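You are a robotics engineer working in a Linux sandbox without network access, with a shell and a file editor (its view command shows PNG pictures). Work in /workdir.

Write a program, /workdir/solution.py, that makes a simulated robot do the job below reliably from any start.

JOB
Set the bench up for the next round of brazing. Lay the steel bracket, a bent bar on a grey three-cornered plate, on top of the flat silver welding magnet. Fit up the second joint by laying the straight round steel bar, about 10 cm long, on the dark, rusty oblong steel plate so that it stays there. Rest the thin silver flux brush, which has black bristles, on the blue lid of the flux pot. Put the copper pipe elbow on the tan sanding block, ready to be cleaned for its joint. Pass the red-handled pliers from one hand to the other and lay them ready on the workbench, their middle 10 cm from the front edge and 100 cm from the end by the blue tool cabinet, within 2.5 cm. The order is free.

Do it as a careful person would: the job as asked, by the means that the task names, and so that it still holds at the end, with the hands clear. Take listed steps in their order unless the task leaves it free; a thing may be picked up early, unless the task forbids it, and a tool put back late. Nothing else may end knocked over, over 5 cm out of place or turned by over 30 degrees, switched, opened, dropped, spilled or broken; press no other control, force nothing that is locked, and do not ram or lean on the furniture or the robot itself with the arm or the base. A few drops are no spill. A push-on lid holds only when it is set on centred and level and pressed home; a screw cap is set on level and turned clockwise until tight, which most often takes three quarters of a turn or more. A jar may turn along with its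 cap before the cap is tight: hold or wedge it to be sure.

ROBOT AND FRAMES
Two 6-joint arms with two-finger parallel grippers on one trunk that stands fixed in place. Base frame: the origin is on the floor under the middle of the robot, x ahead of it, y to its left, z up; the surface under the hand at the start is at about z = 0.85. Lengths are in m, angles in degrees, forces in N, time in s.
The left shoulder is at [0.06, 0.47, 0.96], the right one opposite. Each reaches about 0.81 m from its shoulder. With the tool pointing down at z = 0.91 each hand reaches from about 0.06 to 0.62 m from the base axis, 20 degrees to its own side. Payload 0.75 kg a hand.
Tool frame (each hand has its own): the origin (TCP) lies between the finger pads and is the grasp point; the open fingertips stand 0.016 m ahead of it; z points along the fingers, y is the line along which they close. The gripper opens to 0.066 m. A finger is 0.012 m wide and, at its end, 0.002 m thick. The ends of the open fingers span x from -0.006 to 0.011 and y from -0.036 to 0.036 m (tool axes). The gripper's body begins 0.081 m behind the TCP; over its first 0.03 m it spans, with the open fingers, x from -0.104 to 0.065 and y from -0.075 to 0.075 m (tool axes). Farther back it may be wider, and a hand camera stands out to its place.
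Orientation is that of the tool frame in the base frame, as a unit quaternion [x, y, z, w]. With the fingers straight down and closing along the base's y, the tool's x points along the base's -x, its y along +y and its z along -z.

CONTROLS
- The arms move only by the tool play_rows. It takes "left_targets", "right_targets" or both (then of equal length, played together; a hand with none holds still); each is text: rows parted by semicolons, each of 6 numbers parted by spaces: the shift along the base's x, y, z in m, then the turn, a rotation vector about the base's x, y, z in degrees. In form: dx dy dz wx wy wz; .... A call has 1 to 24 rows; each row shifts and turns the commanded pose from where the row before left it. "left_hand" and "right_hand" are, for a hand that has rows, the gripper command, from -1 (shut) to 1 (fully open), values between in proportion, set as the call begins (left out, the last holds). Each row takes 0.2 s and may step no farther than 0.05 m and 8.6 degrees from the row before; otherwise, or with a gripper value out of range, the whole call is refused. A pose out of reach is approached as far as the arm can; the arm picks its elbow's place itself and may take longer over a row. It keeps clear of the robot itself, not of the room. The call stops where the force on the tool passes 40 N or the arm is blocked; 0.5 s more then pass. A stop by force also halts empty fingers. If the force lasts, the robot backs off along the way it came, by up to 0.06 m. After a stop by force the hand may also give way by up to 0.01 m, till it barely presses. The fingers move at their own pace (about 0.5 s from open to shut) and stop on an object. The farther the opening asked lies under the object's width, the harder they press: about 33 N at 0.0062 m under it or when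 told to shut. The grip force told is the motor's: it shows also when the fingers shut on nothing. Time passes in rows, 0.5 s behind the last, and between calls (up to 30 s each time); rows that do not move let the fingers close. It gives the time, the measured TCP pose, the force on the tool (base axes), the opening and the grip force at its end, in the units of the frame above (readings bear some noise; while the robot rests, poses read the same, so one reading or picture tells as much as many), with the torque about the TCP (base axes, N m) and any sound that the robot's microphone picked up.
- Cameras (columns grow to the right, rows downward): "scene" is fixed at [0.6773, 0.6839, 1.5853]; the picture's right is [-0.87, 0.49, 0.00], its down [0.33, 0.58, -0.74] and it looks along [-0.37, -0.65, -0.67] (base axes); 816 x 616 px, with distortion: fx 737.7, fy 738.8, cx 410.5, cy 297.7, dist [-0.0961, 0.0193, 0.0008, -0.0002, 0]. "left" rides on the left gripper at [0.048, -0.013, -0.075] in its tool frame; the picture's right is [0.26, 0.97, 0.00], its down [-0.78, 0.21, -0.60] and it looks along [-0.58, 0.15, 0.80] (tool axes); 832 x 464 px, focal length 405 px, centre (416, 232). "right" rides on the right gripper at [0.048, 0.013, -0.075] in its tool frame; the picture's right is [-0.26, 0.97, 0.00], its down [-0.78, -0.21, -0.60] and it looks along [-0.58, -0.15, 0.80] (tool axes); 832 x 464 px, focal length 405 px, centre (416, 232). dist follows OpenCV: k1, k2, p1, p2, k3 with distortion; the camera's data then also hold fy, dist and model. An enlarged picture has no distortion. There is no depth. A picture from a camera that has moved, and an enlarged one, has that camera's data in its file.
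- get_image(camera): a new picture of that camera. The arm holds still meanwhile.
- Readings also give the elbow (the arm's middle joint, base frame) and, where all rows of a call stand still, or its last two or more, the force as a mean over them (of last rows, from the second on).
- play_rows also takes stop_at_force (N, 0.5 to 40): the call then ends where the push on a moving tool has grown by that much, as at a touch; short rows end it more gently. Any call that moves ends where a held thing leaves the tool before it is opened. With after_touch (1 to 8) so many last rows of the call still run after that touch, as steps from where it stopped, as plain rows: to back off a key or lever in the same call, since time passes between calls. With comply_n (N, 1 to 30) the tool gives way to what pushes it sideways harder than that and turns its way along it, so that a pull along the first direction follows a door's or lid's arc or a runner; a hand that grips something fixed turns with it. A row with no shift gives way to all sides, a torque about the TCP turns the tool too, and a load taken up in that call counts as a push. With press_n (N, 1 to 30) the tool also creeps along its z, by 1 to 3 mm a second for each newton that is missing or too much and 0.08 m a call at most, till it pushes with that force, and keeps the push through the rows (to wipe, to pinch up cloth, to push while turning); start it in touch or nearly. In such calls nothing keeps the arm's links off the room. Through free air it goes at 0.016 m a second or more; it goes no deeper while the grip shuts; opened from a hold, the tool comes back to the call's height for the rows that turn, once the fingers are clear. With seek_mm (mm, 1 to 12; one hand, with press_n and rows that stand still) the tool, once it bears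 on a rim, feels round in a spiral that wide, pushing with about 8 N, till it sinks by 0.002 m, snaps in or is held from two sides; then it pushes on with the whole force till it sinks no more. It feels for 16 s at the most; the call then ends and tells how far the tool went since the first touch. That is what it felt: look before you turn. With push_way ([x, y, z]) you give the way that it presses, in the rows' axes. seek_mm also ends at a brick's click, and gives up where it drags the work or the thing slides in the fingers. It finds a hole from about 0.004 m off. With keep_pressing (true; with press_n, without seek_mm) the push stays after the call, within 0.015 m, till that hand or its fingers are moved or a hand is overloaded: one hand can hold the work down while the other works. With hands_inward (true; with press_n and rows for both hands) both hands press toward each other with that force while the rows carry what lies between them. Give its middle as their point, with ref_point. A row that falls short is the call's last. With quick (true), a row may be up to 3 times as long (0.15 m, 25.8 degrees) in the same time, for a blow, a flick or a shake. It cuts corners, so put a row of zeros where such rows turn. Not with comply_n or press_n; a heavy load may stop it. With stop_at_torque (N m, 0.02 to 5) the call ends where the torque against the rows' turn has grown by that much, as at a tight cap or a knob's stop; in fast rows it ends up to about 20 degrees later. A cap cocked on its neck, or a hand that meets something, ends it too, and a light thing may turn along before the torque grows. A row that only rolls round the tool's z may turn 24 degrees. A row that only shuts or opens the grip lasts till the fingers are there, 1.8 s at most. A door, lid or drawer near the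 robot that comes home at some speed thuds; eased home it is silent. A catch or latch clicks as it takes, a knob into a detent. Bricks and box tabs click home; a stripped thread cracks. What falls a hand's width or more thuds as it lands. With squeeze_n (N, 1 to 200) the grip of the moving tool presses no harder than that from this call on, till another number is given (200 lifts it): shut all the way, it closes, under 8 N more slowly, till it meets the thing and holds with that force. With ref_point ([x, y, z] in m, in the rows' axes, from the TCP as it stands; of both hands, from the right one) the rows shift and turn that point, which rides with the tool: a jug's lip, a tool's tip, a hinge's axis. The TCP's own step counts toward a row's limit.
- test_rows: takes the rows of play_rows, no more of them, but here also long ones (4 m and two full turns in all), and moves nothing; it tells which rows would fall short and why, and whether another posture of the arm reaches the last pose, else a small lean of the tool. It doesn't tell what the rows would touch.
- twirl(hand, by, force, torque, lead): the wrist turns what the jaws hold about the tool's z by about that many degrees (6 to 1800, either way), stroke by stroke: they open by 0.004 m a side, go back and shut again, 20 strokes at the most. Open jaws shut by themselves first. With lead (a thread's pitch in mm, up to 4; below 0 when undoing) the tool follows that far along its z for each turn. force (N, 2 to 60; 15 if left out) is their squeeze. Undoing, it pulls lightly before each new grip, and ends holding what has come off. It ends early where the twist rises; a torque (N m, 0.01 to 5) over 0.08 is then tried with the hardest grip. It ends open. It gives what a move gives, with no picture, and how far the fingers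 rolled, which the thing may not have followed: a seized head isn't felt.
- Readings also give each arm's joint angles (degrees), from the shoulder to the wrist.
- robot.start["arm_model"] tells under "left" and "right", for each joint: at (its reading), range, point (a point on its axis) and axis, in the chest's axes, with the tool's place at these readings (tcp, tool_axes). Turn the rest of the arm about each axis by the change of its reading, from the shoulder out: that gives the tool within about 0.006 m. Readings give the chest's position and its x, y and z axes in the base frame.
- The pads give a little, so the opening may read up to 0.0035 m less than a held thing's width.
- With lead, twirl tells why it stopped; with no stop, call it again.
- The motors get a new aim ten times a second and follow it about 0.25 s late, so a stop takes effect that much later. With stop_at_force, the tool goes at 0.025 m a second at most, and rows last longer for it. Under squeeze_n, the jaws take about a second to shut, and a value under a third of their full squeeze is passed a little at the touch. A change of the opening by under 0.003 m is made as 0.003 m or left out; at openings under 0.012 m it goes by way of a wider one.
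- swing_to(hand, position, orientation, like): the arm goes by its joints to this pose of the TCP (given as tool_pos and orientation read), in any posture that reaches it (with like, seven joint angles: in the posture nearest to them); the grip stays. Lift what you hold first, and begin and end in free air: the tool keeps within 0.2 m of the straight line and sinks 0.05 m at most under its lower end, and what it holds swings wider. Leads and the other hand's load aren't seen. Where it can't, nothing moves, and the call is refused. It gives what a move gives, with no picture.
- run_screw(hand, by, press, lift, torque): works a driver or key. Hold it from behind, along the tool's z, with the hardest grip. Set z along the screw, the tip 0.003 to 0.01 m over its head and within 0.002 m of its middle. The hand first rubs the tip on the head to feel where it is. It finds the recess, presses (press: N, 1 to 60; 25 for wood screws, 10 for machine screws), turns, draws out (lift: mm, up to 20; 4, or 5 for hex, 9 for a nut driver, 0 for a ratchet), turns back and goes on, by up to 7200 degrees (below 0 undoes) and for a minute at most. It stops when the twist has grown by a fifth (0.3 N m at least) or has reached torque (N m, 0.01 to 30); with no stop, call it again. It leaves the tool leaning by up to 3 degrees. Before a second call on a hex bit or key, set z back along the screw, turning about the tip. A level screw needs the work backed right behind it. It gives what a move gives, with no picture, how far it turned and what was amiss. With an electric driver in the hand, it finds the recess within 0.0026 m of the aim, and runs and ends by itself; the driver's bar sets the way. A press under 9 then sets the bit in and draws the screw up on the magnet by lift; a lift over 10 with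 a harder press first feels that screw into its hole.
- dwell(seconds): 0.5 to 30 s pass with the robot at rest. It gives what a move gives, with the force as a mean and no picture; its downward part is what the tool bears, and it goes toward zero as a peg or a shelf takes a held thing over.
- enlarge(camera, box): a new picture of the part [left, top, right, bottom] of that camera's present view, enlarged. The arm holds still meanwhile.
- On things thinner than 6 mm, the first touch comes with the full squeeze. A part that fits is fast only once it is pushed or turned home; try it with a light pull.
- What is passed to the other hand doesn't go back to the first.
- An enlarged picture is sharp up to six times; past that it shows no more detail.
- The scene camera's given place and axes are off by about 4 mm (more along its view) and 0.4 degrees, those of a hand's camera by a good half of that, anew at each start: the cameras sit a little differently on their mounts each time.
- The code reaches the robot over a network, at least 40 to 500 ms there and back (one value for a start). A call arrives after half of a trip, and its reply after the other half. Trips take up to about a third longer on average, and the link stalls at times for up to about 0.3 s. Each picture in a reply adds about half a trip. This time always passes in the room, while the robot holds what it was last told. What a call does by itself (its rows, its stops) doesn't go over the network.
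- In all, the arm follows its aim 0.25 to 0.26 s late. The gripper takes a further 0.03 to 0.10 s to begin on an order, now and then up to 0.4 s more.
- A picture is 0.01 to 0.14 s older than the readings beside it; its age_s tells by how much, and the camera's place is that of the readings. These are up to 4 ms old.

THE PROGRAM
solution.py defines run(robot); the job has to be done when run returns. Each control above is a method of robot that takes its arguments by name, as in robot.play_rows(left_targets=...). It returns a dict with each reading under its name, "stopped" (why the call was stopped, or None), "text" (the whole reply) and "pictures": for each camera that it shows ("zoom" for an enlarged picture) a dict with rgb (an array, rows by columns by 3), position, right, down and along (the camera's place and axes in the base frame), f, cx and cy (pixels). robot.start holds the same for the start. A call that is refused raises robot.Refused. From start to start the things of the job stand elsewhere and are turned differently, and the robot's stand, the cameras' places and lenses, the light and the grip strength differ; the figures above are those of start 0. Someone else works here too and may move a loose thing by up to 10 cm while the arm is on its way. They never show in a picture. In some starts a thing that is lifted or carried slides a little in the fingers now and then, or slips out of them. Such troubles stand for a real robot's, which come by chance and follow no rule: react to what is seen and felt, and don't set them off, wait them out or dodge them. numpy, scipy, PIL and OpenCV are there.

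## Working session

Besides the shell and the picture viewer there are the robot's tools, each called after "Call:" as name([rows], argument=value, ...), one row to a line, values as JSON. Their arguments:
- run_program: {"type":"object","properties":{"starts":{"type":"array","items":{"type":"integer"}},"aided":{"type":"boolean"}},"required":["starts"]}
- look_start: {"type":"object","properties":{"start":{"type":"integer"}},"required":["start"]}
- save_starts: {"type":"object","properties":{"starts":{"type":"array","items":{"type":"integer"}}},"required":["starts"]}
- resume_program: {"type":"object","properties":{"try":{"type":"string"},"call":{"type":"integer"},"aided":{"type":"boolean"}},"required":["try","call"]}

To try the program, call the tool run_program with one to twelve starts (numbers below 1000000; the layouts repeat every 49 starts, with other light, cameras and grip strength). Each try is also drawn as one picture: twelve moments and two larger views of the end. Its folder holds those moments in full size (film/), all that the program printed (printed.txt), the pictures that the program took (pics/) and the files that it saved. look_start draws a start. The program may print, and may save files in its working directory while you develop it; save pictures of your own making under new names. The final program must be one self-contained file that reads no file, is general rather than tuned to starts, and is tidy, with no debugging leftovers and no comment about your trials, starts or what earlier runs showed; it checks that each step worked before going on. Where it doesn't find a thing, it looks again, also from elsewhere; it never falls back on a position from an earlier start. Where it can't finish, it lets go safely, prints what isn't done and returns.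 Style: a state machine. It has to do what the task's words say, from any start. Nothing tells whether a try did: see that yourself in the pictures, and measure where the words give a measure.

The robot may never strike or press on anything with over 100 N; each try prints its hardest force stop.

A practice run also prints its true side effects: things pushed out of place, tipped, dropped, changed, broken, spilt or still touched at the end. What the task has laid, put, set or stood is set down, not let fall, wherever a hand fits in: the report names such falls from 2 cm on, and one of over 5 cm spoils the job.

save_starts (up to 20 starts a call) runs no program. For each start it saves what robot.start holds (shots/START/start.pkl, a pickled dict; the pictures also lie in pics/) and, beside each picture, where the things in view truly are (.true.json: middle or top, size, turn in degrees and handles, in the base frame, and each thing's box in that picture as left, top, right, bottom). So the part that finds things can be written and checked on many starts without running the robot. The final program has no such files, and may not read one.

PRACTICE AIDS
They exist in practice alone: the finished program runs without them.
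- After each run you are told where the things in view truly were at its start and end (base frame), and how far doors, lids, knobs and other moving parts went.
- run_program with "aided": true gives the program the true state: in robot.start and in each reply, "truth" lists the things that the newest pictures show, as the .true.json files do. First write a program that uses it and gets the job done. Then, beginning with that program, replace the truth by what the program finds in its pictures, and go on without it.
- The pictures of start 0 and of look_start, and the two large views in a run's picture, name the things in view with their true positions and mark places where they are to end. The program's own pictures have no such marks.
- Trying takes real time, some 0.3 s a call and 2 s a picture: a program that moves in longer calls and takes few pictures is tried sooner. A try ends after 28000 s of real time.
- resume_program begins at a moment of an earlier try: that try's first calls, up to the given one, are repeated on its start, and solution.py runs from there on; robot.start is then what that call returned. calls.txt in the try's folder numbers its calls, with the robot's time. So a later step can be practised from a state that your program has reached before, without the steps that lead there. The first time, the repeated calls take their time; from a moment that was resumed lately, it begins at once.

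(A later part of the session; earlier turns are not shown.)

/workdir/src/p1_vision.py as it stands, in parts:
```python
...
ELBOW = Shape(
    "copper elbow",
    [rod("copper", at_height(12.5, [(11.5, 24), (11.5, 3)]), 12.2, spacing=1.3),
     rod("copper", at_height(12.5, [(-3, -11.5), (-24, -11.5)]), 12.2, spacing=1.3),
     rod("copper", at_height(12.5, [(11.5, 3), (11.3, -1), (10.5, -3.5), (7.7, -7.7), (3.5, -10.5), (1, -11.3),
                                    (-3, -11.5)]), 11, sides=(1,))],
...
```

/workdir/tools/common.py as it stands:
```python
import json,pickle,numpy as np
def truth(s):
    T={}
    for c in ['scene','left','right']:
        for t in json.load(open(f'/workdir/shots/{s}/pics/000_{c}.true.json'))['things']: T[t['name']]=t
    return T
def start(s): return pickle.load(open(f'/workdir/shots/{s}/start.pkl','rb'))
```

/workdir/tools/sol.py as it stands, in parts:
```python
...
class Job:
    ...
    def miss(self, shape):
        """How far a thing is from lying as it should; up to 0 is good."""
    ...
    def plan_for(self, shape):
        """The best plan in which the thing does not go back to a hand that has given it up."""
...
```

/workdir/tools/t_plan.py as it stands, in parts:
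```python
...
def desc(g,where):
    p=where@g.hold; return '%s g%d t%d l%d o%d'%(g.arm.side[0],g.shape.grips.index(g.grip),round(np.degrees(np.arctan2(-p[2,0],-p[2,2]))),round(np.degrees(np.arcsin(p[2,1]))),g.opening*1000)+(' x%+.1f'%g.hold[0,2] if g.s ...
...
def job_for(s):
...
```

```bash
cd /workdir/tools && cat > t_elbow.py <<'E'
from t_plan import *
for s in map(int,sys.argv[1:]):
    job=job_for(s); P=job.planner; sh=ELBOW; line=''; t0=time.time()
    for _ in range(3):
        pl=job.plan_for(sh)
        if not pl: line+=' NONE'; break
        if pl.grasp.arm not in job.holders[sh]: job.holders[sh].append(pl.grasp.arm)
        line+=' | %.1f '%pl.cost+desc(pl.grasp,P.things[sh]); P.things[sh]=pl.place
        if job.miss(sh)<=0: break
    print(s,line,'%.0fs'%(time.time()-t0),flush=True)
E
(python3 t_elbow.py $(seq 0 2 48) > /tmp/e0.txt &  python3 t_elbow.py $(seq 1 2 47) > /tmp/e1.txt; wait); sort -n /tmp/e0.txt /tmp/e1.txt
```

```text
0  | 4.9 l g3 t34 l0 o66 3s
1  | 1.3 l g0 t12 l0 o44 1s
2  | 0.2 l g0 t12 l0 o44 0s
3  | 10.0 l g1 t34 l10 o44 2s
4  | 4.7 l g0 t34 l0 o36 4s
5  | 0.9 l g1 t24 l0 o44 0s
6  | 6.0 l g0 t42 l0 o44 2s
7  | 1.2 l g0 t12 l0 o44 1s
8  | 2.8 l g0 t34 l0 o44 1s
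9  | 3.0 l g0 t34 l0 o44 1s
10  | 4.5 l g1 t42 l0 o44 2s
11  | 2.2 l g0 t34 l0 o44 1s
12  | 8.1 l g1 t42 l0 o44 | 4.4 r g0 t42 l0 o44 19s
13  | 9.5 l g1 t49 l0 o44 2s
14  | 2.3 l g0 t34 l0 o44 1s
15  | 2.8 l g0 t34 l0 o44 1s
16  | 7.3 l g3 t42 l0 o66 4s
17  | 8.5 l g3 t42 l0 o66 1s
18  | 4.2 l g3 t24 l0 o66 2s
19  | 6.1 l g3 t42 l0 o66 2s
20  | 12.9 l g2 t24 l0 o66 | 6.2 r g0 t34 l0 o44 37s
21  | 1.5 l g1 t34 l0 o44 1s
22  | 3.8 l g1 t42 l0 o44 2s
23  | 2.6 l g1 t34 l0 o44 1s
24  | 1.2 l g1 t24 l0 o44 1s
25  | 7.8 l g3 t42 l0 o66 3s
26  | 3.0 l g1 t42 l0 o44 1s
27  | 11.1 l g1 t49 l0 o44 18s
28  | 9.9 l g2 t42 l0 o66 3s
29  | 4.1 l g1 t34 l0 o44 2s
30  | 5.3 l g0 t24 l0 o44 | 2.9 r g0 t42 l0 o44 19s
31  | 5.7 l g0 t42 l0 o44 2s
32  | 7.8 l g2 t34 l0 o66 | 1.8 r g1 t24 l0 o44 34s
33  | 2.7 l g0 t24 l0 o44 2s
34  | 0.8 l g1 t24 l0 o44 1s
35  | 2.8 l g1 t42 l0 o44 1s
36  | 4.2 l g0 t34 l0 o44 1s
37  | 1.7 l g1 t34 l0 o44 1s
38  | 6.9 l g0 t42 l0 o44 1s
39  | 12.2 l g0 t49 l0 o44 23s
40  | 21.5 l g1 t34 l0 o44 | 18.5 r g1 t49 l0 o44 16s
41  | 26.8 l g3 t49 l-10 o66 8s
42  | 7.2 l g1 t49 l0 o44 2s
43  | 11.0 l g0 t0 l0 o44 | 7.7 l g0 t49 l0 o44 22s
44  | 3.5 r g0 t12 l0 o44 1s
45  | 6.6 l g1 t42 l0 o44 1s
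46  | 3.5 l g1 t42 l0 o44 1s
47  | 5.3 l g2 t34 l0 o66 3s
48  | 5.5 r g2 t42 l0 o66 1s
```

Call:
run_program(starts=[90,96,98,115,117,126], aided=true)

```text
start 90: the program ran to its end; ended at 463 s after 259 calls; force stops 0; side effects: none; picture: runs/028_start90/film.png
truly, at the start (base frame, m): brazed steel bracket middle [0.413, -0.164, 0.855], turned -20.0 degrees; welding magnet top top [0.613, -0.11, 0.871], turned -120.0 degrees; round steel bar middle [0.487, 0.174, 0.853], turned -132.0 degrees; rusty steel plate middle [0.596, 0.288, 0.851], turned 14.0 degrees; flux brush middle [0.331, 0.036, 0.854], turned -136.0 degrees; flux pot lid middle [0.553, 0.05, 0.893], turned -90.0 degrees; copper elbow middle [0.657, 0.15, 0.862], turned 177.0 degrees; sanding block middle [0.683, 0.05, 0.865], turned 0.0 degrees; pliers middle [0.588, -0.317, 0.858], turned 0.0 degrees; workbench top top [0.6, -0.05, 0.85], turned -90.0 degrees; flux pot middle [0.553, 0.05, 0.873], turned -90.0 degrees; welding magnet middle [0.617, -0.113, 0.861], turned -90.0 degrees
truly, at the end (base frame, m): brazed steel bracket middle [0.611, -0.107, 0.876], turned -145.0 degrees; welding magnet top top [0.613, -0.11, 0.871], turned -120.0 degrees; round steel bar middle [0.598, 0.289, 0.856], turned -147.0 degrees; rusty steel plate middle [0.596, 0.288, 0.851], turned 14.0 degrees; flux brush middle [0.556, 0.048, 0.903], turned -48.0 degrees; flux pot lid middle [0.555, 0.048, 0.893], turned -90.0 degrees; copper elbow middle [0.66, 0.049, 0.892], turned 139.0 degrees; sanding block middle [0.684, 0.049, 0.865], turned 0.0 degrees; pliers middle [0.304, -0.153, 0.858], turned 89.0 degrees; workbench top top [0.6, -0.05, 0.85], turned -90.0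 degrees
truly, parts that move: gas knob turns from 0 (shut) to 180 (open) degrees: 0 at the start, 0 to 0 on the way, 0 at the end
The bench is set up.
goal [ 0.305  -0.1507  0.85  ] calls 259

start 96: the program ran to its end; ended at 370 s after 212 calls; force stops 0; side effects: none; picture: runs/028_start96/film.png
truly, at the start (base frame, m): brazed steel bracket middle [0.292, -0.107, 0.855], turned -34.0 degrees; welding magnet top top [0.471, -0.11, 0.871], turned -120.0 degrees; round steel bar middle [0.332, 0.095, 0.853], turned 107.0 degrees; rusty steel plate middle [0.382, 0.253, 0.851], turned -37.0 degrees; flux brush middle [0.248, 0.103, 0.854], turned 83.0 degrees; flux pot lid middle [0.411, 0.05, 0.893], turned -90.0 degrees; copper elbow middle [0.546, 0.266, 0.862], turned -128.0 degrees; sanding block middle [0.53, 0.036, 0.865], turned -43.0 degrees; pliers middle [0.294, -0.224, 0.858], turned 0.0 degrees; workbench top top [0.6, -0.05, 0.85], turned -90.0 degrees; welding magnet middle [0.475, -0.113, 0.861], turned -90.0 degrees; flux pot middle [0.411, 0.05, 0.873], turned -90.0 degrees; steel strip middle [0.648, 0.24, 0.915], turned -96.0 degrees; short bar offcut middle [0.626, 0.115, 0.853], turned -28.0 degrees; steel strip middle [0.646, 0.335, 0.915], turned -85.0 degrees; fire brick middle [0.671, 0.29, 0.882], turned -86.0 degrees
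truly, at the end (base frame, m): brazed steel bracket middle [0.475, -0.114, 0.876], turned -86.0 degrees; welding magnet top top [0.471, -0.11, 0.871], turned -120.0 degrees; round steel bar middle [0.332, 0.095, 0.853], turned 107.0 degrees; rusty steel plate middle [0.382, 0.253, 0.851], turned -37.0 degrees; flux brush middle [0.412, 0.049, 0.903], turned 89.0 degrees; flux pot lid middle [0.411, 0.05, 0.893], turned -90.0 degrees; copper elbow middle [0.538, 0.036, 0.892], turned -111.0 degrees; sanding block middle [0.531, 0.035, 0.865], turned -43.0 degrees; pliers middle [0.306, -0.151, 0.858], turned -41.0 degrees; workbench top top [0.6, -0.05, 0.85], turned -90.0 degrees; flux pot middle [0.411, 0.05, 0.873], turned -90.0 degrees; welding magnet middle [0.475, -0.113, 0.861], turned -90.0 degrees
Not done: round bar
goal [ 0.31   -0.1464  0.85  ] calls 212

start 98: the program ran to its end; ended at 441 s after 266 calls; force stops 0; side effects: none; picture: runs/028_start98/film.png
truly, at the start (base frame, m): brazed steel bracket middle [0.373, -0.078, 0.855], turned -91.0 degrees; welding magnet top top [0.49, -0.073, 0.871], turned -120.0 degrees; round steel bar middle [0.275, 0.272, 0.853], turned 108.0 degrees; rusty steel plate middle [0.391, 0.318, 0.851], turned 18.0 degrees; flux brush middle [0.327, 0.124, 0.854], turned -93.0 degrees; flux pot lid middle [0.43, 0.087, 0.893], turned -90.0 degrees; copper elbow middle [0.473, 0.175, 0.862], turned 106.0 degrees; sanding block middle [0.581, 0.072, 0.865], turned -157.0 degrees; pliers middle [0.568, -0.257, 0.858], turned 0.0 degrees; workbench top top [0.65, -0.05, 0.85], turned -90.0 degrees; welding magnet middle [0.494, -0.076, 0.861], turned -90.0 degrees; flux pot middle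 [0.43, 0.087, 0.873], turned -90.0 degrees; short bar offcut middle [0.645, 0.152, 0.853], turned -28.0 degrees; steel strip middle [0.667, 0.277, 0.915], turned -96.0 degrees; steel strip middle [0.665, 0.372, 0.915], turned -85.0 degrees; fire brick middle [0.69, 0.327, 0.882], turned -86.0 degrees
truly, at the end (base frame, m): brazed steel bracket middle [0.487, -0.081, 0.876], turned -85.0 degrees; welding magnet top top [0.49, -0.073, 0.871], turned -120.0 degrees; round steel bar middle [0.392, 0.317, 0.856], turned 59.0 degrees; rusty steel plate middle [0.392, 0.318, 0.851], turned 18.0 degrees; flux brush middle [0.434, 0.082, 0.903], turned -95.0 degrees; flux pot lid middle [0.431, 0.086, 0.893], turned -90.0 degrees; copper elbow middle [0.582, 0.072, 0.892], turned 136.0 degrees; sanding block middle [0.582, 0.071, 0.865], turned -157.0 degrees; pliers middle [0.353, -0.146, 0.858], turned 99.0 degrees; workbench top top [0.65, -0.05, 0.85], turned -90.0 degrees; flux pot middle [0.431, 0.086, 0.873], turned -90.0 degrees
truly, parts that move: gas knob turns from 0 (shut) to 180 (open) degrees: 0 at the start, 0 to 0 on the way, 0 at the end
The bench is set up.
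goal [ 0.349  -0.1438  0.85  ] calls 266

start 115: the program ran to its end; ended at 542 s after 286 calls; force stops 0; side effects: none; picture: runs/028_start115/film.png
truly, at the start (base frame, m): brazed steel bracket middle [0.356, -0.134, 0.855], turned -157.0 degrees; welding magnet top top [0.579, -0.06, 0.871], turned -120.0 degrees; round steel bar middle [0.474, 0.323, 0.853], turned 55.0 degrees; rusty steel plate middle [0.573, 0.345, 0.851], turned -137.0 degrees; flux brush middle [0.313, 0.05, 0.854], turned -98.0 degrees; flux pot lid middle [0.519, 0.1, 0.893], turned -90.0 degrees; copper elbow middle [0.609, 0.208, 0.862], turned 143.0 degrees; sanding block middle [0.649, 0.1, 0.865], turned 0.0 degrees; pliers middle [0.513, -0.349, 0.858], turned 0.0 degrees; workbench top top [0.6, 0.0, 0.85], turned -90.0 degrees; welding magnet middle [0.583, -0.063, 0.861], turned -90.0 degrees; flux pot middle [0.519, 0.1, 0.873], turned -90.0 degrees; gas knob middle [0.658, -0.363, 1.18], turned to 0.0 degrees (shut 0.0, open 180.0); gas cylinder middle [0.67, -0.4, 0.988], turned 18.0 degrees
truly, at the end (base frame, m): brazed steel bracket middle [0.577, -0.063, 0.876], turned -146.0 degrees; welding magnet top top [0.579, -0.06, 0.871], turned -120.0 degrees; round steel bar middle [0.575, 0.346, 0.856], turned 73.0 degrees; rusty steel plate middle [0.573, 0.345, 0.851], turned -137.0 degrees; flux brush middle [0.521, 0.092, 0.903], turned -82.0 degrees; flux pot lid middle [0.52, 0.099, 0.893], turned -90.0 degrees; copper elbow middle [0.639, 0.104, 0.892], turned 137.0 degrees; sanding block middle [0.649, 0.1, 0.865], turned 0.0 degrees; pliers middle [0.306, -0.102, 0.858], turned 142.0 degrees; workbench top top [0.6, 0.0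, 0.85], turned -90.0 degrees
truly, parts that move: gas knob turns from 0 (shut) to 180 (open) degrees: 0 at the start, 0 to 0 on the way, 0 at the end; vice jaw slides from 0 (shut) to 80 (open) mm: 0 at the start, 0 to 0 on the way, 0 at the end
pick: the pliers is not where it was
pick: the fingers have met something over the pliers
The bench is set up.
goal [ 0.295  -0.1064  0.85  ] calls 286

start 117: the program ran to its end; ended at 537 s after 320 calls; force stops 0; side effects: none; picture: runs/028_start117/film.png
truly, at the start (base frame, m): brazed steel bracket middle [0.321, -0.087, 0.855], turned -142.0 degrees; welding magnet top top [0.559, -0.06, 0.871], turned -120.0 degrees; round steel bar middle [0.332, 0.41, 0.853], turned 165.0 degrees; rusty steel plate middle [0.363, 0.326, 0.851], turned 1.0 degrees; flux brush middle [0.285, 0.146, 0.854], turned 129.0 degrees; flux pot lid middle [0.499, 0.1, 0.893], turned -90.0 degrees; copper elbow middle [0.626, 0.285, 0.862], turned -134.0 degrees; sanding block middle [0.629, 0.1, 0.865], turned 0.0 degrees; pliers middle [0.494, -0.362, 0.858], turned 0.0 degrees; workbench top top [0.6, 0.0, 0.85], turned -90.0 degrees; flux pot middle [0.499, 0.1, 0.873], turned -90.0 degrees; welding magnet middle [0.563, -0.063, 0.861], turned -90.0 degrees
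truly, at the end (base frame, m): brazed steel bracket middle [0.548, -0.059, 0.876], turned -154.0 degrees; welding magnet top top [0.559, -0.06, 0.871], turned -120.0 degrees; round steel bar middle [0.358, 0.324, 0.856], turned 152.0 degrees; rusty steel plate middle [0.363, 0.326, 0.851], turned 1.0 degrees; flux brush middle [0.495, 0.101, 0.903], turned 133.0 degrees; flux pot lid middle [0.5, 0.099, 0.893], turned -90.0 degrees; copper elbow middle [0.632, 0.094, 0.892], turned -126.0 degrees; sanding block middle [0.63, 0.1, 0.865], turned 0.0 degrees; pliers middle [0.298, -0.104, 0.858], turned -110.0 degrees; workbench top top [0.6, 0.0, 0.85], turned -90.0 degrees
truly, parts that move: gas knob turns from 0 (shut) to 180 (open) degrees: 0 at the start, 0 to 0 on the way, 0 at the end; igniter button slides from 0 (shut) to 6 (open) mm: -0 at the start, -0 to -0 on the way, -0 at the end; vice jaw slides from 0 (shut) to 80 (open) mm: 0 at the start, 0 to 0 on the way, 0 at the end
hand_over: the right arm stopped: stopped in row 12 (right hand): the held thing left the tool; the commanded pose is now the measured one
pick: the right arm stopped: stopped in row 8 (right hand): the held thing left the tool; the commanded pose is now the measured one
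The bench is set up.
goal [ 0.301  -0.1043  0.85  ] calls 320

start 126: the program ran to its end; ended at 570 s after 361 calls; force stops 0; side effects: none; picture: runs/028_start126/film.png
truly, at the start (base frame, m): brazed steel bracket middle [0.315, -0.251, 0.855], turned -70.0 degrees; welding magnet top top [0.49, -0.198, 0.871], turned -120.0 degrees; round steel bar middle [0.368, 0.052, 0.853], turned -178.0 degrees; rusty steel plate middle [0.398, 0.235, 0.851], turned -73.0 degrees; flux brush middle [0.308, -0.036, 0.854], turned -159.0 degrees; flux pot lid middle [0.43, -0.038, 0.893], turned -90.0 degrees; copper elbow middle [0.494, 0.142, 0.862], turned -143.0 degrees; sanding block middle [0.541, -0.03, 0.865], turned 66.0 degrees; pliers middle [0.54, -0.439, 0.858], turned 0.0 degrees; workbench top top [0.65, -0.1, 0.85], turned -90.0 degrees; flux pot middle [0.43, -0.038, 0.873], turned -90.0 degrees; welding magnet middle [0.494, -0.201, 0.861], turned -90.0 degrees; short bar offcut middle [0.645, 0.027, 0.853], turned -28.0 degrees; steel strip middle [0.667, 0.152, 0.915], turned -96.0 degrees; steel strip middle [0.665, 0.247, 0.915], turned -85.0 degrees; fire brick middle [0.69, 0.202, 0.882], turned -86.0 degrees
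truly, at the end (base frame, m): brazed steel bracket middle [0.494, -0.2, 0.876], turned -66.0 degrees; welding magnet top top [0.49, -0.198, 0.871], turned -120.0 degrees; round steel bar middle [0.396, 0.232, 0.856], turned 147.0 degrees; rusty steel plate middle [0.398, 0.235, 0.851], turned -73.0 degrees; flux brush middle [0.43, -0.039, 0.903], turned -149.0 degrees; flux pot lid middle [0.431, -0.037, 0.893], turned -90.0 degrees; copper elbow middle [0.544, -0.023, 0.893], turned 164.0 degrees; sanding block middle [0.542, -0.029, 0.865], turned 66.0 degrees; pliers middle [0.344, -0.206, 0.858], turned -50.0 degrees; workbench top top [0.65, -0.1, 0.85], turned -90.0 degrees; welding magnet middle [0.494, -0.201, 0.861], turned -90.0 degrees; flux pot middle [0.431, -0.037, 0.873], turned -90.0 degrees
truly, parts that move: gas knob turns from 0 (shut) to 180 (open) degrees: 0 at the start, 0 to 0 on the way, 0 at the end; vice jaw slides from 0 (shut) to 80 (open) mm: 0 at the start, 0 to 0 on the way, 0 at the end
deliver: the left arm stopped: stopped in row 9 (left hand): the held thing left the tool; the commanded pose is now the measured one
The bench is set up.
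goal [ 0.36   -0.2159  0.85  ] calls 361
```

```bash
cd /workdir && cat tools/devhook.py | head -120; cat runs/028_start96/log.txt | grep -v "reg doubt\|learn\|again" | cut -c1-200 | head -120
```

```text
"""Dev only: records the calls, logs the program's inner steps, replays a recorded try."""
import pickle, time, os, traceback, numpy as np, cv2
class Recorder:
    def __init__(s, robot):
        s._r=robot; s.start=robot.start; s.Refused=robot.Refused; s.n=0; s.t=0; s.truth={}
        s._f=open('calls.pkl','wb'); pickle.dump(('start',{},robot.start),s._f)
        for t in robot.start.get('truth',[]): s.truth[t['name']]=t
    def __getattr__(s,name):
        fn=getattr(s._r,name)
        def call(**k):
            s.n+=1
            try: r=fn(**k)
            except s.Refused as e: pickle.dump((name,k,str(e)),s._f); raise
            pickle.dump((name,k,r),s._f); s._f.flush(); s.t=r.get('time',s.t)
            for t in r.get('truth') or []: s.truth[t['name']]=t
            return r
        return call
def load(run):
    L=[]
    with open(os.path.join(run,'calls.pkl'),'rb') as f:
        while True:
            try: L.append(pickle.load(f))
            except EOFError: return L
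class Done(BaseException): pass
class Replay:
    class Refused(Exception): pass
    def __init__(s,run,upto=10**9):
        s.L=load(run); s.start=s.L[0][2]; s.n=0; s.t=0; s.upto=upto; s.truth={}
    def __getattr__(s,name):
        def call(**k):
            s.n+=1
            if s.n>=min(len(s.L),s.upto) or s.L[s.n][0]!=name: raise Done(f'replay ends at {s.n}: {name}')
            r=s.L[s.n][2]
            if isinstance(r,str): raise s.Refused(r)
            s.t=r.get('time',s.t)
            for t in r.get('truth') or []: s.truth[t['name']]=t
            return r
        return call
def draw(G,view,items):
    t=view.tone; rgb=np.exp(np.dstack([t[...,0]-t[...,2]-.11,t[...,0],t[...,0]+t[...,1]+.25])+4.85)-4
    im=np.ascontiguousarray((rgb*(.55+.45*view.seen[...,None])).clip(0,255).astype(np.uint8))
    for sh,pose in items:
        p=G['carry'](pose,sh.points.reshape(-1,3)); o=(sh.outward.reshape(-1,3)@pose[:3,:3].T+G['unit'](np.cross(sh.along.reshape(-1,3)@pose[:3,:3].T,p-view.position)))
        p=p+o*np.repeat((sh.inner+sh.outer)/2+.0007*sh.along[:,0].any(1),4)[:,None]
        for u,v in view.project(p[::2]): cv2.circle(im,(int(u),int(v)),1,(0,255,0),-1)
    return im
def instrument(G,robot,out):
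    f=open(os.path.join(out,'log.txt'),'w'); os.makedirs(os.path.join(out,'fit'),exist_ok=True); t0=time.process_time()
    def log(*a): print('%d|'%robot.n,*a,file=f,flush=True)
    G['_log']=log
    mm=lambda v:' '.join('%.1f'%(x*1000) for x in v); dg=lambda v:' '.join('%.1f'%x for x in np.degrees(v))
    P=lambda p:'(%s y%.0f)'%(mm(p[:3,3]-[0,0,.85]),G['yaw_of'](p))
    def wrap(cls,name,after=None,before=None):
        if not hasattr(G[cls],name): return
        old=getattr(G[cls],name)
        def new(self,*a,**k):
            b=before(self,*a,**k) if before else None
            r=old(self,*a,**k)
            if after: after(self,r,b,*a,**k)
            return r
        new.__name__=name; setattr(G[cls],name,new)
    for st in 'map_bench survey search choose measure_bench approach pick hand_over deliver set_down inspect recover finish'.split():
        wrap('Job',st,before=lambda self,st=st:(G.__setitem__('_job',self),G.__setitem__('_state',st),log('== %s t=%.0f cpu=%.0f'%(st,robot.t,time.process_time()-t0))))
    def desc(g):
        p=g.hold; return '%s g%d t%d l%d o%d'%(g.arm.side[0],g.shape.grips.index(g.grip),round(np.degrees(np.arctan2(-p[2,0],-p[2,2]))),round(np.degrees(np.arcsin(p[2,1]))),g.opening*1000)
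    wrap('Job','plan_for',lambda s,r,b,sh:log('plan',sh.name,r and '%.1f %s > %s %s'%(r.cost,desc(r.grasp),r.taker and desc(r.taker),P(r.place))))
    wrap('Job','measure_bench',lambda s,r,b:log('goal',s.planner.goal,'scene err',(s.calibration.values[:6]).round(1)))
    wrap('Job','map_bench',lambda s,r,b:log('front',s.planner.front))
    wrap('View','edge',lambda s,r,b,*a:log(' edge',r))
    wrap('Grain','register',lambda s,r,b,v,p,d:log(' reg doubt %.1f h %.0f'%(d,(v.position[2]-.85)*1000),r and 'area %.0f share %.2f sd %s'%(r.area*1e4,r.share,mm(np.sqrt(np.diag(r.spread))[:3]))))
    wrap('Calibration','learn',lambda s,r,b,arm,c,fix:log(' learn',arm.side[0],r,'moved',mm(G['twist_between'](b,arm.pose)[:3]),'/',dg(G['twist_between'](b,arm.pose)[3:]),' left',mm((fix.view.pose@np.linalg.inv(c)@arm.reading)[:3,3]-arm.pose[:3,3])),lambda s,arm,c,fix:arm.pose)
    wrap('Calibration','feel',lambda s,r,b,arm,h:log(' feel',arm.side[0],'%.1f'%(h*1000),'moved',mm(G['twist_between'](b,arm.pose)[:3])),lambda s,arm,h:arm.pose)
    wrap('Arm','touch_down',lambda s,r,b,g,*a:log(' touch',s.side[0],'off',mm(s.pose[:3,3]-g[:3,3]),'/',dg(G['twist_between'](g,s.pose)[3:]),'F',s.readings[s.side+'_contact_force'],'calls',robot.n-b),lambda s,g,*a:robot.n)
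    wrap('Arm','set_opening',lambda s,r,b,o:log(' grip',s.side[0],'%.0f -> %.1f'%(o*1000,s.width*1000),s.readings[s.side+'_grasp_force']) if o==0 else None)
    cnt=[0]
    def save(eyes,sh,views,pose):
        for v in views:
            cnt[0]+=1; im=draw(G,v,[(sh,pose)] if pose is not None else [])
            cv2.imwrite(os.path.join(out,'fit','%03d_%03d_%s.jpg'%(robot.n,cnt[0],sh.name.split()[-1])),im)
    def followed(s,r,b,sh,views,*a):
        log(' follow',sh.name,'moved %.1f'%(r*1000),P(s.things[sh])); save(s,sh,views,s.things[sh])
    wrap('Eyes','follow',followed)
    wrap('Eyes','look_again',lambda s,r,b,sh,v:log('  again',sh.name,'c%.2f s%.2f d%.1f'%(r.clearness,r.share,np.linalg.norm((r.pose-s.things[sh])[:3,3])*1000)) if len(v)>1 or v[0].distortion is None or r.clearness<.55 else None)
    wrap('Shape','search',lambda s,r,b,v,area,z=.85,*a:log('  search',s.name,r and 'c%.2f s%.2f m%.2f %s'%(r.clearness,r.share,r.merit,P(r.pose))) if r and r.clearness>.4 else None)
    def fitted(s,r,b,views,pose,reach,twists=None):
        if twists is not None:
            tw=G['twist_between'](pose,r.pose); log(' inhand',s.name,'c%.2f s%.2f'%(r.clearness,r.share),mm(tw[:3]@pose[:3,:3]),'/',dg(tw[3:]@pose[:3,:3])); save(None,s,views,r.pose)
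    wrap('Shape','fit',fitted)
    vf=open(os.path.join(out,'views.pkl'),'wb')
    def keep(s,r,b,*a):
        job=G['_job']; ld=job.load
        pickle.dump(dict(n=robot.n,t00=r.tone[5,5].copy(),seen=np.packbits(r.seen>0),pose=r.pose,things={k.name:v.copy() for k,v in s.things.items()},
            load=ld and (ld.shape.name,ld.arm.side,ld.hold,ld.arm.pose),truth=dict(robot.truth),state=G.get('_state')),vf); vf.flush()
    wrap('Eyes','hand',keep); wrap('Eyes','scene',keep)
    old=G['Mishap'].__init__
    def init(self,*a): log('!! MISHAP',*a); old(self,*a)
    G['Mishap'].__init__=init
def run(G,plain,robot):
    rec=Recorder(robot); instrument(G,rec,'.')
    try: plain(rec)
    except Exception: traceback.print_exc(); G['_log'](traceback.format_exc())
    if G['_job'].planner.goal is not None: print('goal',G['_job'].planner.goal.round(4),'calls',rec.n)
if __name__=='__main__':
    import sys
    src=open(sys.argv[3] if len(sys.argv)>3 else '/workdir/tools/sol.py').read().split('# ---- dev hook')[0]
    import types; m=types.ModuleType('solx'); sys.modules['solx']=m; G=m.__dict__; exec(src,G)
    r=Replay(sys.argv[1],int(sys.argv[2]) if len(sys.argv)>2 else 10**9); os.system('rm -rf /tmp/rp; mkdir -p /tmp/rp'); instrument(G,r,'/tmp/rp')
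    try: G['run'](r)
    except Done as e: print(e)
0| == map_bench t=0 cpu=0
12|  edge 0.21
12|   search flux pot c0.82 s1.00 m0.52 (417.6 49.3 0.0 y1)
12|   search sanding block c0.77 s0.97 m0.46 (536.4 33.7 0.0 y137)
12|   search pliers c0.76 s1.00 m0.46 (301.2 -214.1 0.0 y0)
12|   search welding magnet c0.81 s1.00 m0.51 (479.8 -112.1 0.0 y-90)
12|   search fire brick c0.68 s0.74 m0.29 (676.4 287.6 0.0 y94)
12|   search steel plate c0.77 s1.00 m0.47 (388.4 252.1 0.0 y142)
12|   search bracket c0.59 s1.00 m0.29 (299.3 -107.0 0.0 y-34)
12|   search copper elbow c0.79 s1.00 m0.49 (555.0 260.5 0.0 y-122)
12|   search flux brush c0.77 s1.00 m0.47 (253.6 104.2 0.0 y82)
20|   search flux pot c0.82 s1.00 m0.53 (417.0 49.3 0.0 y9)
20|   search sanding block c0.77 s0.97 m0.46 (536.4 33.7 0.0 y137)
20|   search pliers c0.79 s1.00 m0.53 (300.2 -214.4 0.0 y0)
20|   search welding magnet c0.81 s1.00 m0.54 (479.6 -112.4 0.0 y-90)
20|   search fire brick c0.51 s1.00 m0.26 (673.7 288.0 0.0 y95)
20|   search steel plate c0.78 s1.00 m0.62 (388.1 252.6 0.0 y142)
20|   search bracket c0.58 s1.00 m0.30 (298.8 -107.3 0.0 y-35)
20|   search copper elbow c0.68 s1.00 m0.46 (552.1 262.4 0.0 y-122)
20|   search flux brush c0.77 s1.00 m0.47 (253.6 104.2 0.0 y82)
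20|   search round bar c0.73 s0.29 m0.13 (337.4 97.4 0.0 y109)
20|   search round bar c0.65 s0.09 m0.03 (341.2 95.8 0.0 y109)
20|   search round bar c0.72 s0.91 m0.39 (205.0 389.6 0.0 y90)
20| front 0.21
20| == choose t=34 cpu=41
20| plan bracket 4.8 r g0 t24 l0 o24 > None (471.6 -115.4 21.0 y-90)
20| == approach t=34 cpu=42
24|   search bracket c0.64 s0.94 m0.32 (298.9 -106.3 0.0 y-35)
24|  follow bracket moved 1.5 (298.9 -106.2 0.0 y-35)
24| == pick t=71 cpu=43
27|  follow bracket moved 4.8 (301.1 -109.0 0.0 y-36)
35|  touch r off 0.6 0.0 -2.7 / 0.2 0.2 -0.2 F [7.9, 4.9, 13.4] calls 8
37|  grip r 0 -> 5.2 30.3
37|  feel r -2.7 moved 0.0 0.0 2.2
38| == deliver t=90 cpu=43
43|   search welding magnet c0.82 s0.76 m0.39 (480.5 -111.6 0.0 y-90)
43|  follow welding magnet moved 1.7 (480.6 -111.5 0.0 y-90)
43| == set_down t=96 cpu=45
52|  touch r off 3.3 0.0 -0.2 / 0.8 -0.6 -0.5 F [11.0, 7.1, 14.0] calls 9
56| == inspect t=114 cpu=45
61|  follow welding magnet moved 0.1 (480.6 -111.5 0.0 y-90)
61|   search bracket c0.51 s0.29 m0.06 (488.3 -106.4 0.0 y-89)
61|   search bracket c0.62 s1.00 m0.38 (479.9 -113.1 21.0 y-87)
61|  follow bracket moved 12.1 (479.9 -113.2 21.0 y-87)
61| == survey t=122 cpu=47
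70| == choose t=122 cpu=51
70| == search t=122 cpu=51
72|   search round bar c0.54 s0.50 m0.12 (803.1 557.9 0.0 y97)
72| == choose t=132 cpu=51
72| plan round bar None
72| plan copper elbow 5.5 l g2 t34 l0 o66 > None (537.7 34.2 30.0 y-113)
72| == approach t=132 cpu=59
75|   search copper elbow c0.78 s1.00 m0.48 (550.7 265.9 0.0 y-129)
75|  follow copper elbow moved 7.6 (550.9 265.7 0.0 y-128)
75| == pick t=143 cpu=59
79|  follow copper elbow moved 1.9 (550.9 266.1 0.0 y-130)
85|  touch l off 1.2 0.3 2.7 / -0.2 -0.3 0.1 F [3.0, 1.2, 12.1] calls 6
87|  grip l 0 -> 44.8 29.8
87|  feel l 2.7 moved 0.4 -0.2 -2.3
88| == deliver t=160 cpu=60
93|   search sanding block c0.74 s0.65 m0.31 (536.1 33.3 0.0 y138)
93|  follow sanding block moved 1.3 (536.0 33.3 0.0 y138)
93| == set_down t=165 cpu=60
101|  touch l off 2.7 -1.2 0.1 / -0.5 -0.9 -0.2 F [5.2, -7.3, 10.8] calls 8
105| == inspect t=180 cpu=60
110|  follow sanding block moved 2.0 (537.2 33.3 0.0 y137)
110|   search copper elbow c0.77 s1.00 m0.56 (542.6 36.1 30.0 y-109)
110|  follow copper elbow moved 8.7 (542.9 35.8 30.0 y-109)
110| == survey t=186 cpu=61
111| == choose t=186 cpu=61
111| plan round bar None
111| == measure_bench t=186 cpu=65
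121|  edge 0.648
121|  edge 0.201
123|  edge None
125|  edge 0.8540000000000001
125|  edge None
125| goal [ 0.31       -0.14639418  0.85      ] scene err [0.5 0.2 0.3 0.2 0.  0.6]
125| == choose t=209 cpu=71
125| plan round bar None
125| plan pliers 5.6 r g3 t-24 l0 o66 > l g2 t42 l0 o66 (312.6 -143.3 0.0 y-40)
125| == approach t=209 cpu=96
129|   search pliers c0.81 s1.00 m0.51 (301.2 -214.5 0.0 y0)
129|  follow pliers moved 1.3 (301.2 -214.4 0.0 y0)
129| == pick t=245 cpu=97
132|  follow pliers moved 1.0 (301.2 -213.9 0.0 y1)
139|  touch r off -1.1 1.0 -0.0 / 0.3 0.2 0.2 F [2.0, 0.1, 13.5] calls 7
141|  grip r 0 -> 48.1 29.9
141|  feel r -0.0 moved -0.0 -0.0 0.0
142| == hand_over t=261 cpu=97
149|  inhand pliers c0.69 s0.84 -1.9 0.0 -0.1 / 0.0 -1.0 -0.0
152|  grip l 0 -> 54.4 30.0
156| == deliver t=287 cpu=99
159| == set_down t=289 cpu=99
165|  touch l off 2.1 -0.8 3.3 / -0.4 -0.4 -0.1 F [-1.3, 2.2, 7.9] calls 6
169| == inspect t=303 cpu=100
175|   search pliers c0.77 s1.00 m0.56 (317.5 -142.8 0.0 y-41)
175|  follow pliers moved 6.3 (317.5 -142.8 0.0 y-41)
175| == survey t=310 cpu=102
176| == choose t=310 cpu=102
176| plan round bar None
176| plan flux brush 0.2 l g0 t12 l0 o26 > None (417.0 51.3 49.0 y89)
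176| == approach t=310 cpu=112
179|   search flux brush c0.78 s1.00 m0.48 (255.1 101.7 0.0 y83)
179|  follow flux brush moved 3.5 (255.2 101.5 0.0 y83)
179| == pick t=327 cpu=114
182|  follow flux brush moved 1.5 (254.8 100.5 0.0 y83)
190|  touch l off -0.5 0.5 -0.4 / 0.1 0.3 0.5 F [2.0, -1.0, 17.9] calls 8
192|  grip l 0 -> 5.9 30.3
192|  feel l -0.4 moved 0.0 0.2 0.3
193| == deliver t=344 cpu=114
197|   search flux pot c0.81 s0.87 m0.47 (417.8 48.8 0.0 y5)
197|  follow flux pot moved 1.0 (417.9 48.9 0.0 y9)
197| == set_down t=348 cpu=115
203|  touch l off -1.6 -1.8 1.0 / -0.3 -0.1 0.1 F [8.9, -9.5, 13.5] calls 6
206| == inspect t=360 cpu=115
211|  follow flux pot moved 1.5 (417.2 49.9 0.0 y9)
211|   search flux brush c0.51 s0.75 m0.16 (343.6 80.1 0.0 y110)
211|   search flux brush c0.68 s1.00 m0.45 (417.2 49.7 49.0 y89)
211|  follow flux brush moved 2.2 (417.1 49.7 49.0 y88)
```

View /workdir/runs/028_start96/film.png

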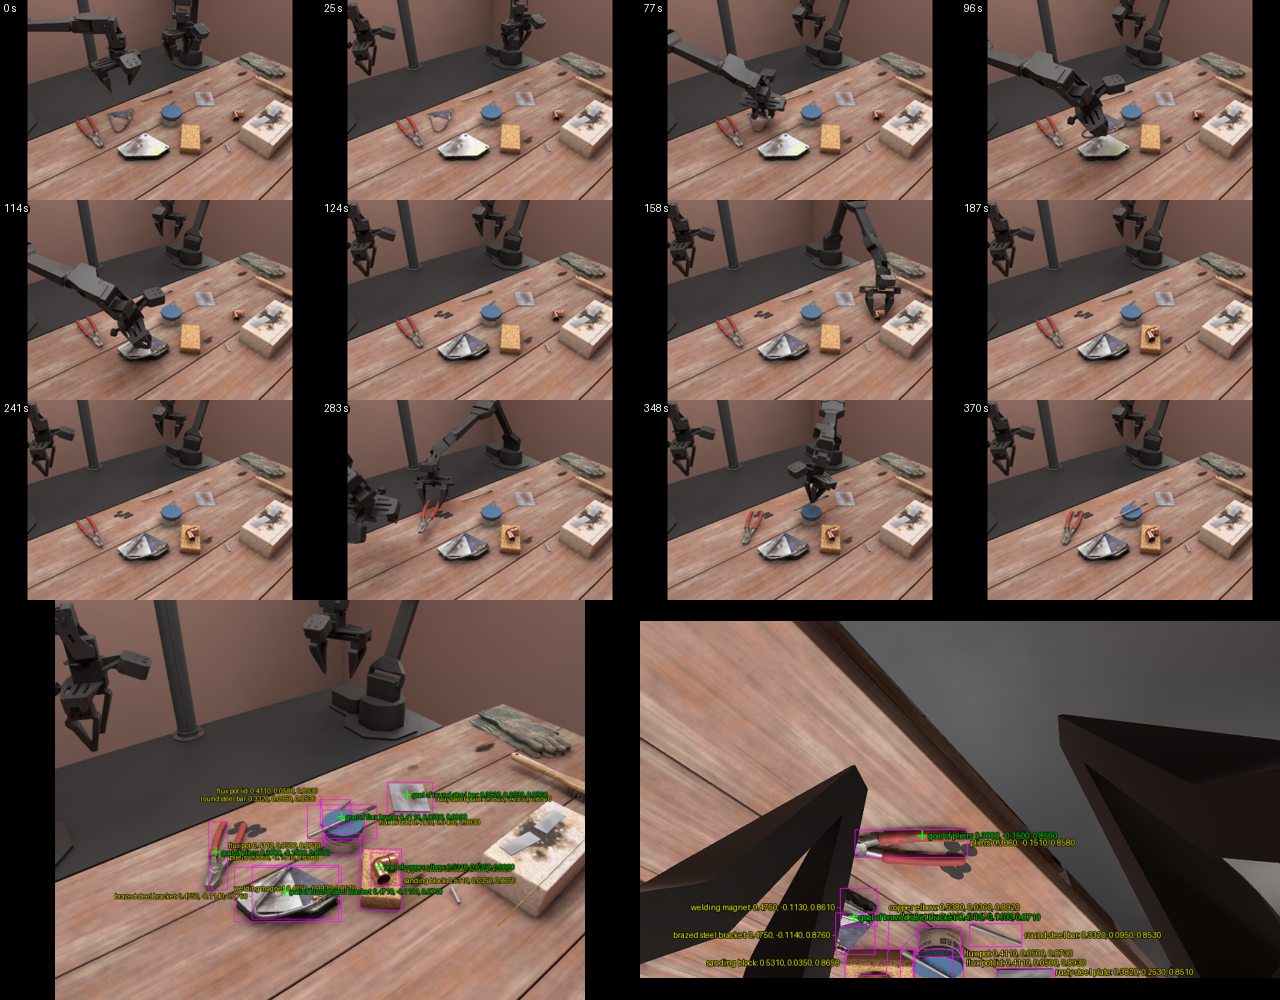

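```bash
cd /workdir && ls runs | sed 's/_.*//' | uniq -c | tr '\n' ' '; echo; grep -c "== search" runs/0[12]*/log.txt | grep -v ":0"; echo; grep -h "MISHAP" runs/02[2-8]*/log.txt | sed 's/^[0-9]*| //; s/row [0-9]*/row N/' | sort | uniq -c | sort -rn; for r in 028_start115 028_start126 028_start117 028_start90; do echo $r; grep -v "reg doubt\|learn\|again\|search" runs/$r/log.txt | grep -B9 -A6 "MISHAP" | cut -c1-170; done; grep "grip\|plan copper" runs/028_*/log.txt | grep -A1 "plan copper" | cut -c1-150
```

```text
      1 003       1 004       1 005       4 006       1 007       1 008       3 009       2 010       8 011       1 012       1 013       1 014       1 015       6 016      12 017       4 018      10 019      10 020      10 021      10 022      10 023      10 024       2 025       9 026       6 028 
runs/011_start2/log.txt:1
runs/016_start2/log.txt:1
runs/017_start21/log.txt:1
runs/019_start15/log.txt:1
runs/019_start29/log.txt:1
runs/020_start13/log.txt:1
runs/020_start33/log.txt:4
runs/028_start115/log.txt:1
runs/028_start96/log.txt:1

      4 !! MISHAP the right arm stopped: stopped in row N (right hand): the held thing left the tool; the commanded pose is now the measured one
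      3 !! MISHAP the fingers have met something over the copper elbow
      2 !! MISHAP the pliers is not where it was
      2 !! MISHAP the bracket is not where it was
      1 !! MISHAP the left hand has met no surface
      1 !! MISHAP the left arm stopped: stopped in row N (left hand): the held thing left the tool; the commanded pose is now the measured one
      1 !! MISHAP the fingers have met something over the pliers
028_start115
115|  edge 0.898
115|  edge None
115| goal [ 0.295     -0.1063568  0.85     ] scene err [ 0.3 -0.1 -0.3  0.5 -0.2  0.7]
115| == choose t=210 cpu=54
115| plan copper elbow 9.6 l g3 t42 l0 o66 > None (638.3 104.5 30.0 y140)
115| plan pliers 6.4 r g2 t-24 l0 o66 > l g3 t42 l0 o66 (292.4 -109.4 0.0 y140)
115| == approach t=210 cpu=70
119|  follow pliers moved 1.6 (508.2 -348.1 0.0 y0)
119| == pick t=238 cpu=72
123| !! MISHAP the pliers is not where it was
123| == recover t=245 cpu=73
124| == survey t=249 cpu=73
135| == choose t=253 cpu=78
135| plan copper elbow 9.6 l g3 t42 l0 o66 > None (638.3 104.5 30.0 y140)
140| == choose t=275 cpu=82
140| plan copper elbow 9.6 l g3 t42 l0 o66 > None (638.3 104.5 30.0 y140)
140| plan pliers 5.8 r g2 t-34 l0 o66 > l g3 t-34 l0 o66 (292.4 -109.4 0.0 y140)
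140| == approach t=275 cpu=91
143|  follow pliers moved 2.4 (575.7 -307.6 0.0 y41)
143| == pick t=292 cpu=92
146|  follow pliers moved 2.8 (577.7 -305.6 0.0 y41)
149|  touch r off 2.2 1.0 12.5 / 0.2 -1.3 0.3 F [-0.9, -2.0, 13.4] calls 3
149| !! MISHAP the fingers have met something over the pliers
149| == recover t=302 cpu=93
150| == survey t=305 cpu=93
155| == choose t=314 cpu=94
155| plan copper elbow 9.6 l g3 t42 l0 o66 > None (638.3 104.5 30.0 y140)
155| plan pliers 5.9 r g2 t34 l0 o66 > l g3 t-34 l0 o66 (292.4 -109.4 0.0 y140)
155| == approach t=314 cpu=103
028_start126
63| plan round bar 0.3 l g0 t0 l0 o26 > None (406.3 224.6 3.0 y-33)
63| == approach t=119 cpu=48
66|  follow round bar moved 3.9 (377.8 42.4 0.0 y2)
66| == pick t=127 cpu=49
69|  follow round bar moved 0.6 (378.4 42.4 0.0 y2)
76|  touch l off -1.0 0.7 0.6 / -0.2 0.4 0.4 F [2.8, -3.1, 14.1] calls 7
78|  grip l 0 -> 5.1 30.0
78|  feel l 0.6 moved -0.0 0.0 -0.5
79| == deliver t=143 cpu=49
81| !! MISHAP the left arm stopped: stopped in row 9 (left hand): the held thing left the tool; the commanded pose is now the measured one
81| == recover t=147 cpu=49
82|  grip l 0 -> 0.0 23.2
84| == survey t=153 cpu=49
97| == choose t=156 cpu=53
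97| plan round bar 1.2 l g1 t0 l0 o26 > None (406.3 224.6 3.0 y147)
97| == approach t=156 cpu=54
028_start117
126| plan pliers 6.9 r g2 t34 l0 o66 > l g3 t-34 l0 o66 (297.1 -103.6 0.0 y80)
126| == approach t=212 cpu=83
130|  follow pliers moved 1.1 (495.3 -355.8 0.0 y0)
130| == pick t=244 cpu=85
133|  follow pliers moved 0.5 (494.8 -355.5 0.0 y0)
140|  touch r off -0.5 0.8 -0.4 / 0.1 -0.2 0.0 F [-6.0, 1.4, 12.6] calls 7
142|  grip r 0 -> 54.6 22.0
142|  feel r -0.4 moved -0.0 0.0 0.3
143| == hand_over t=262 cpu=85
144| !! MISHAP the right arm stopped: stopped in row 12 (right hand): the held thing left the tool; the commanded pose is now the measured one
144| == recover t=266 cpu=85
145|  grip r 0 -> 0.0 16.9
147| == survey t=272 cpu=85
159| == choose t=274 cpu=92
159| plan copper elbow 7.9 l g2 t42 l0 o66 > None (630.4 99.0 30.0 y-129)
159| plan pliers 6.2 r g3 t-24 l0 o66 > l g2 t42 l0 o66 (304.8 -105.6 0.0 y-110)
159| == approach t=274 cpu=101
163|  follow pliers moved 0.6 (395.8 -215.7 0.0 y43)
163| == pick t=298 cpu=103
166|  follow pliers moved 0.5 (395.8 -215.5 0.0 y43)
173|  touch r off -0.8 0.2 0.5 / 0.1 -0.0 -0.3 F [6.5, 5.1, 14.4] calls 7
175|  grip r 0 -> 48.2 22.1
175|  feel r 0.5 moved 0.1 0.1 -0.4
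176| !! MISHAP the right arm stopped: stopped in row 8 (right hand): the held thing left the tool; the commanded pose is now the measured one
176| == recover t=317 cpu=103
177|  grip r 0 -> 0.0 17.6
179| == survey t=322 cpu=103
191| == choose t=325 cpu=109
191| plan copper elbow 7.9 l g2 t42 l0 o66 > None (630.4 99.0 30.0 y-129)
191| plan pliers 6.2 r g3 t-24 l0 o66 > l g2 t42 l0 o66 (304.8 -105.6 0.0 y-110)
028_start90
runs/028_start115/log.txt:99| plan copper elbow 9.6 l g3 t42 l0 o66 > None (638.3 104.5 30.0 y140)
runs/028_start115/log.txt:115| plan copper elbow 9.6 l g3 t42 l0 o66 > None (638.3 104.5 30.0 y140)
runs/028_start115/log.txt:135| plan copper elbow 9.6 l g3 t42 l0 o66 > None (638.3 104.5 30.0 y140)
runs/028_start115/log.txt:140| plan copper elbow 9.6 l g3 t42 l0 o66 > None (638.3 104.5 30.0 y140)
runs/028_start115/log.txt:155| plan copper elbow 9.6 l g3 t42 l0 o66 > None (638.3 104.5 30.0 y140)
runs/028_start115/log.txt:172|  grip r 0 -> 54.4 27.8
--
runs/028_start115/log.txt:208| plan copper elbow 9.8 l g3 t42 l0 o66 > None (638.3 104.5 30.0 y140)
runs/028_start115/log.txt:222|  grip l 0 -> 5.9 28.0
runs/028_start115/log.txt:245| plan copper elbow 9.9 l g3 t42 l0 o66 > None (634.8 96.1 30.0 y140)
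runs/028_start115/log.txt:263|  grip l 0 -> 44.7 27.9
--
runs/028_start117/log.txt:110| plan copper elbow 7.9 l g2 t42 l0 o66 > None (630.4 99.0 30.0 y-129)
runs/028_start117/log.txt:126| plan copper elbow 7.9 l g2 t42 l0 o66 > None (630.4 99.0 30.0 y-129)
runs/028_start117/log.txt:142|  grip r 0 -> 54.6 22.0
--
runs/028_start117/log.txt:159| plan copper elbow 7.9 l g2 t42 l0 o66 > None (630.4 99.0 30.0 y-129)
runs/028_start117/log.txt:175|  grip r 0 -> 48.2 22.1
--
runs/028_start117/log.txt:191| plan copper elbow 7.9 l g2 t42 l0 o66 > None (630.4 99.0 30.0 y-129)
runs/028_start117/log.txt:208|  grip r 0 -> 48.3 21.6
--
runs/028_start117/log.txt:246| plan copper elbow 7.9 l g2 t42 l0 o66 > None (630.4 99.0 30.0 y-129)
runs/028_start117/log.txt:260|  grip l 0 -> 5.9 22.6
runs/028_start117/log.txt:281| plan copper elbow 7.9 l g2 t42 l0 o66 > None (630.4 99.0 30.0 y-129)
runs/028_start117/log.txt:297|  grip l 0 -> 45.0 22.2
--
runs/028_start126/log.txt:137| plan copper elbow 9.7 l g2 t42 l0 o66 > None (547.6 -26.8 30.0 y-154)
runs/028_start126/log.txt:152| plan copper elbow 9.8 l g2 t42 l0 o66 > None (556.9 -26.6 30.0 y-134)
runs/028_start126/log.txt:170|  grip r 0 -> 5.8 29.7
runs/028_start126/log.txt:191| plan copper elbow 5.5 l g1 t0 l0 o44 > None (340.0 100.0 0.0 y180)
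runs/028_start126/log.txt:206|  grip l 0 -> 23.5 29.9
runs/028_start126/log.txt:230| plan copper elbow 2.3 r g0 t34 l0 o44 > None (551.3 -38.8 30.0 y166)
runs/028_start126/log.txt:248|  grip r 0 -> 23.5 30.0
--
runs/028_start90/log.txt:63| plan copper elbow 27.7 l g3 t49 l-10 o66 > None (662.1 58.2 30.0 y140)
runs/028_start90/log.txt:77| plan copper elbow 27.6 l g3 t49 l-10 o66 > None (662.1 58.2 30.0 y140)
runs/028_start90/log.txt:96|  grip r 0 -> 54.3 22.9
--
runs/028_start90/log.txt:137| plan copper elbow 27.8 l g3 t49 l-10 o66 > None (662.1 58.2 30.0 y140)
runs/028_start90/log.txt:153|  grip l 0 -> 5.9 23.0
runs/028_start90/log.txt:178| plan copper elbow 28.0 l g3 t49 l-10 o66 > None (662.1 58.2 30.0 y140)
runs/028_start90/log.txt:195|  grip r 0 -> 5.3 23.2
runs/028_start90/log.txt:216| plan copper elbow 28.0 l g3 t49 l-10 o66 > None (662.1 58.2 30.0 y140)
runs/028_start90/log.txt:234|  grip l 0 -> 45.9 22.8
--
runs/028_start96/log.txt:72| plan copper elbow 5.5 l g2 t34 l0 o66 > None (537.7 34.2 30.0 y-113)
runs/028_start96/log.txt:87|  grip l 0 -> 44.8 29.8
--
runs/028_start98/log.txt:113| plan copper elbow 4.9 l g3 t34 l0 o66 > None (577.5 74.2 30.0 y143)
runs/028_start98/log.txt:129|  grip l 0 -> 44.9 21.6
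```

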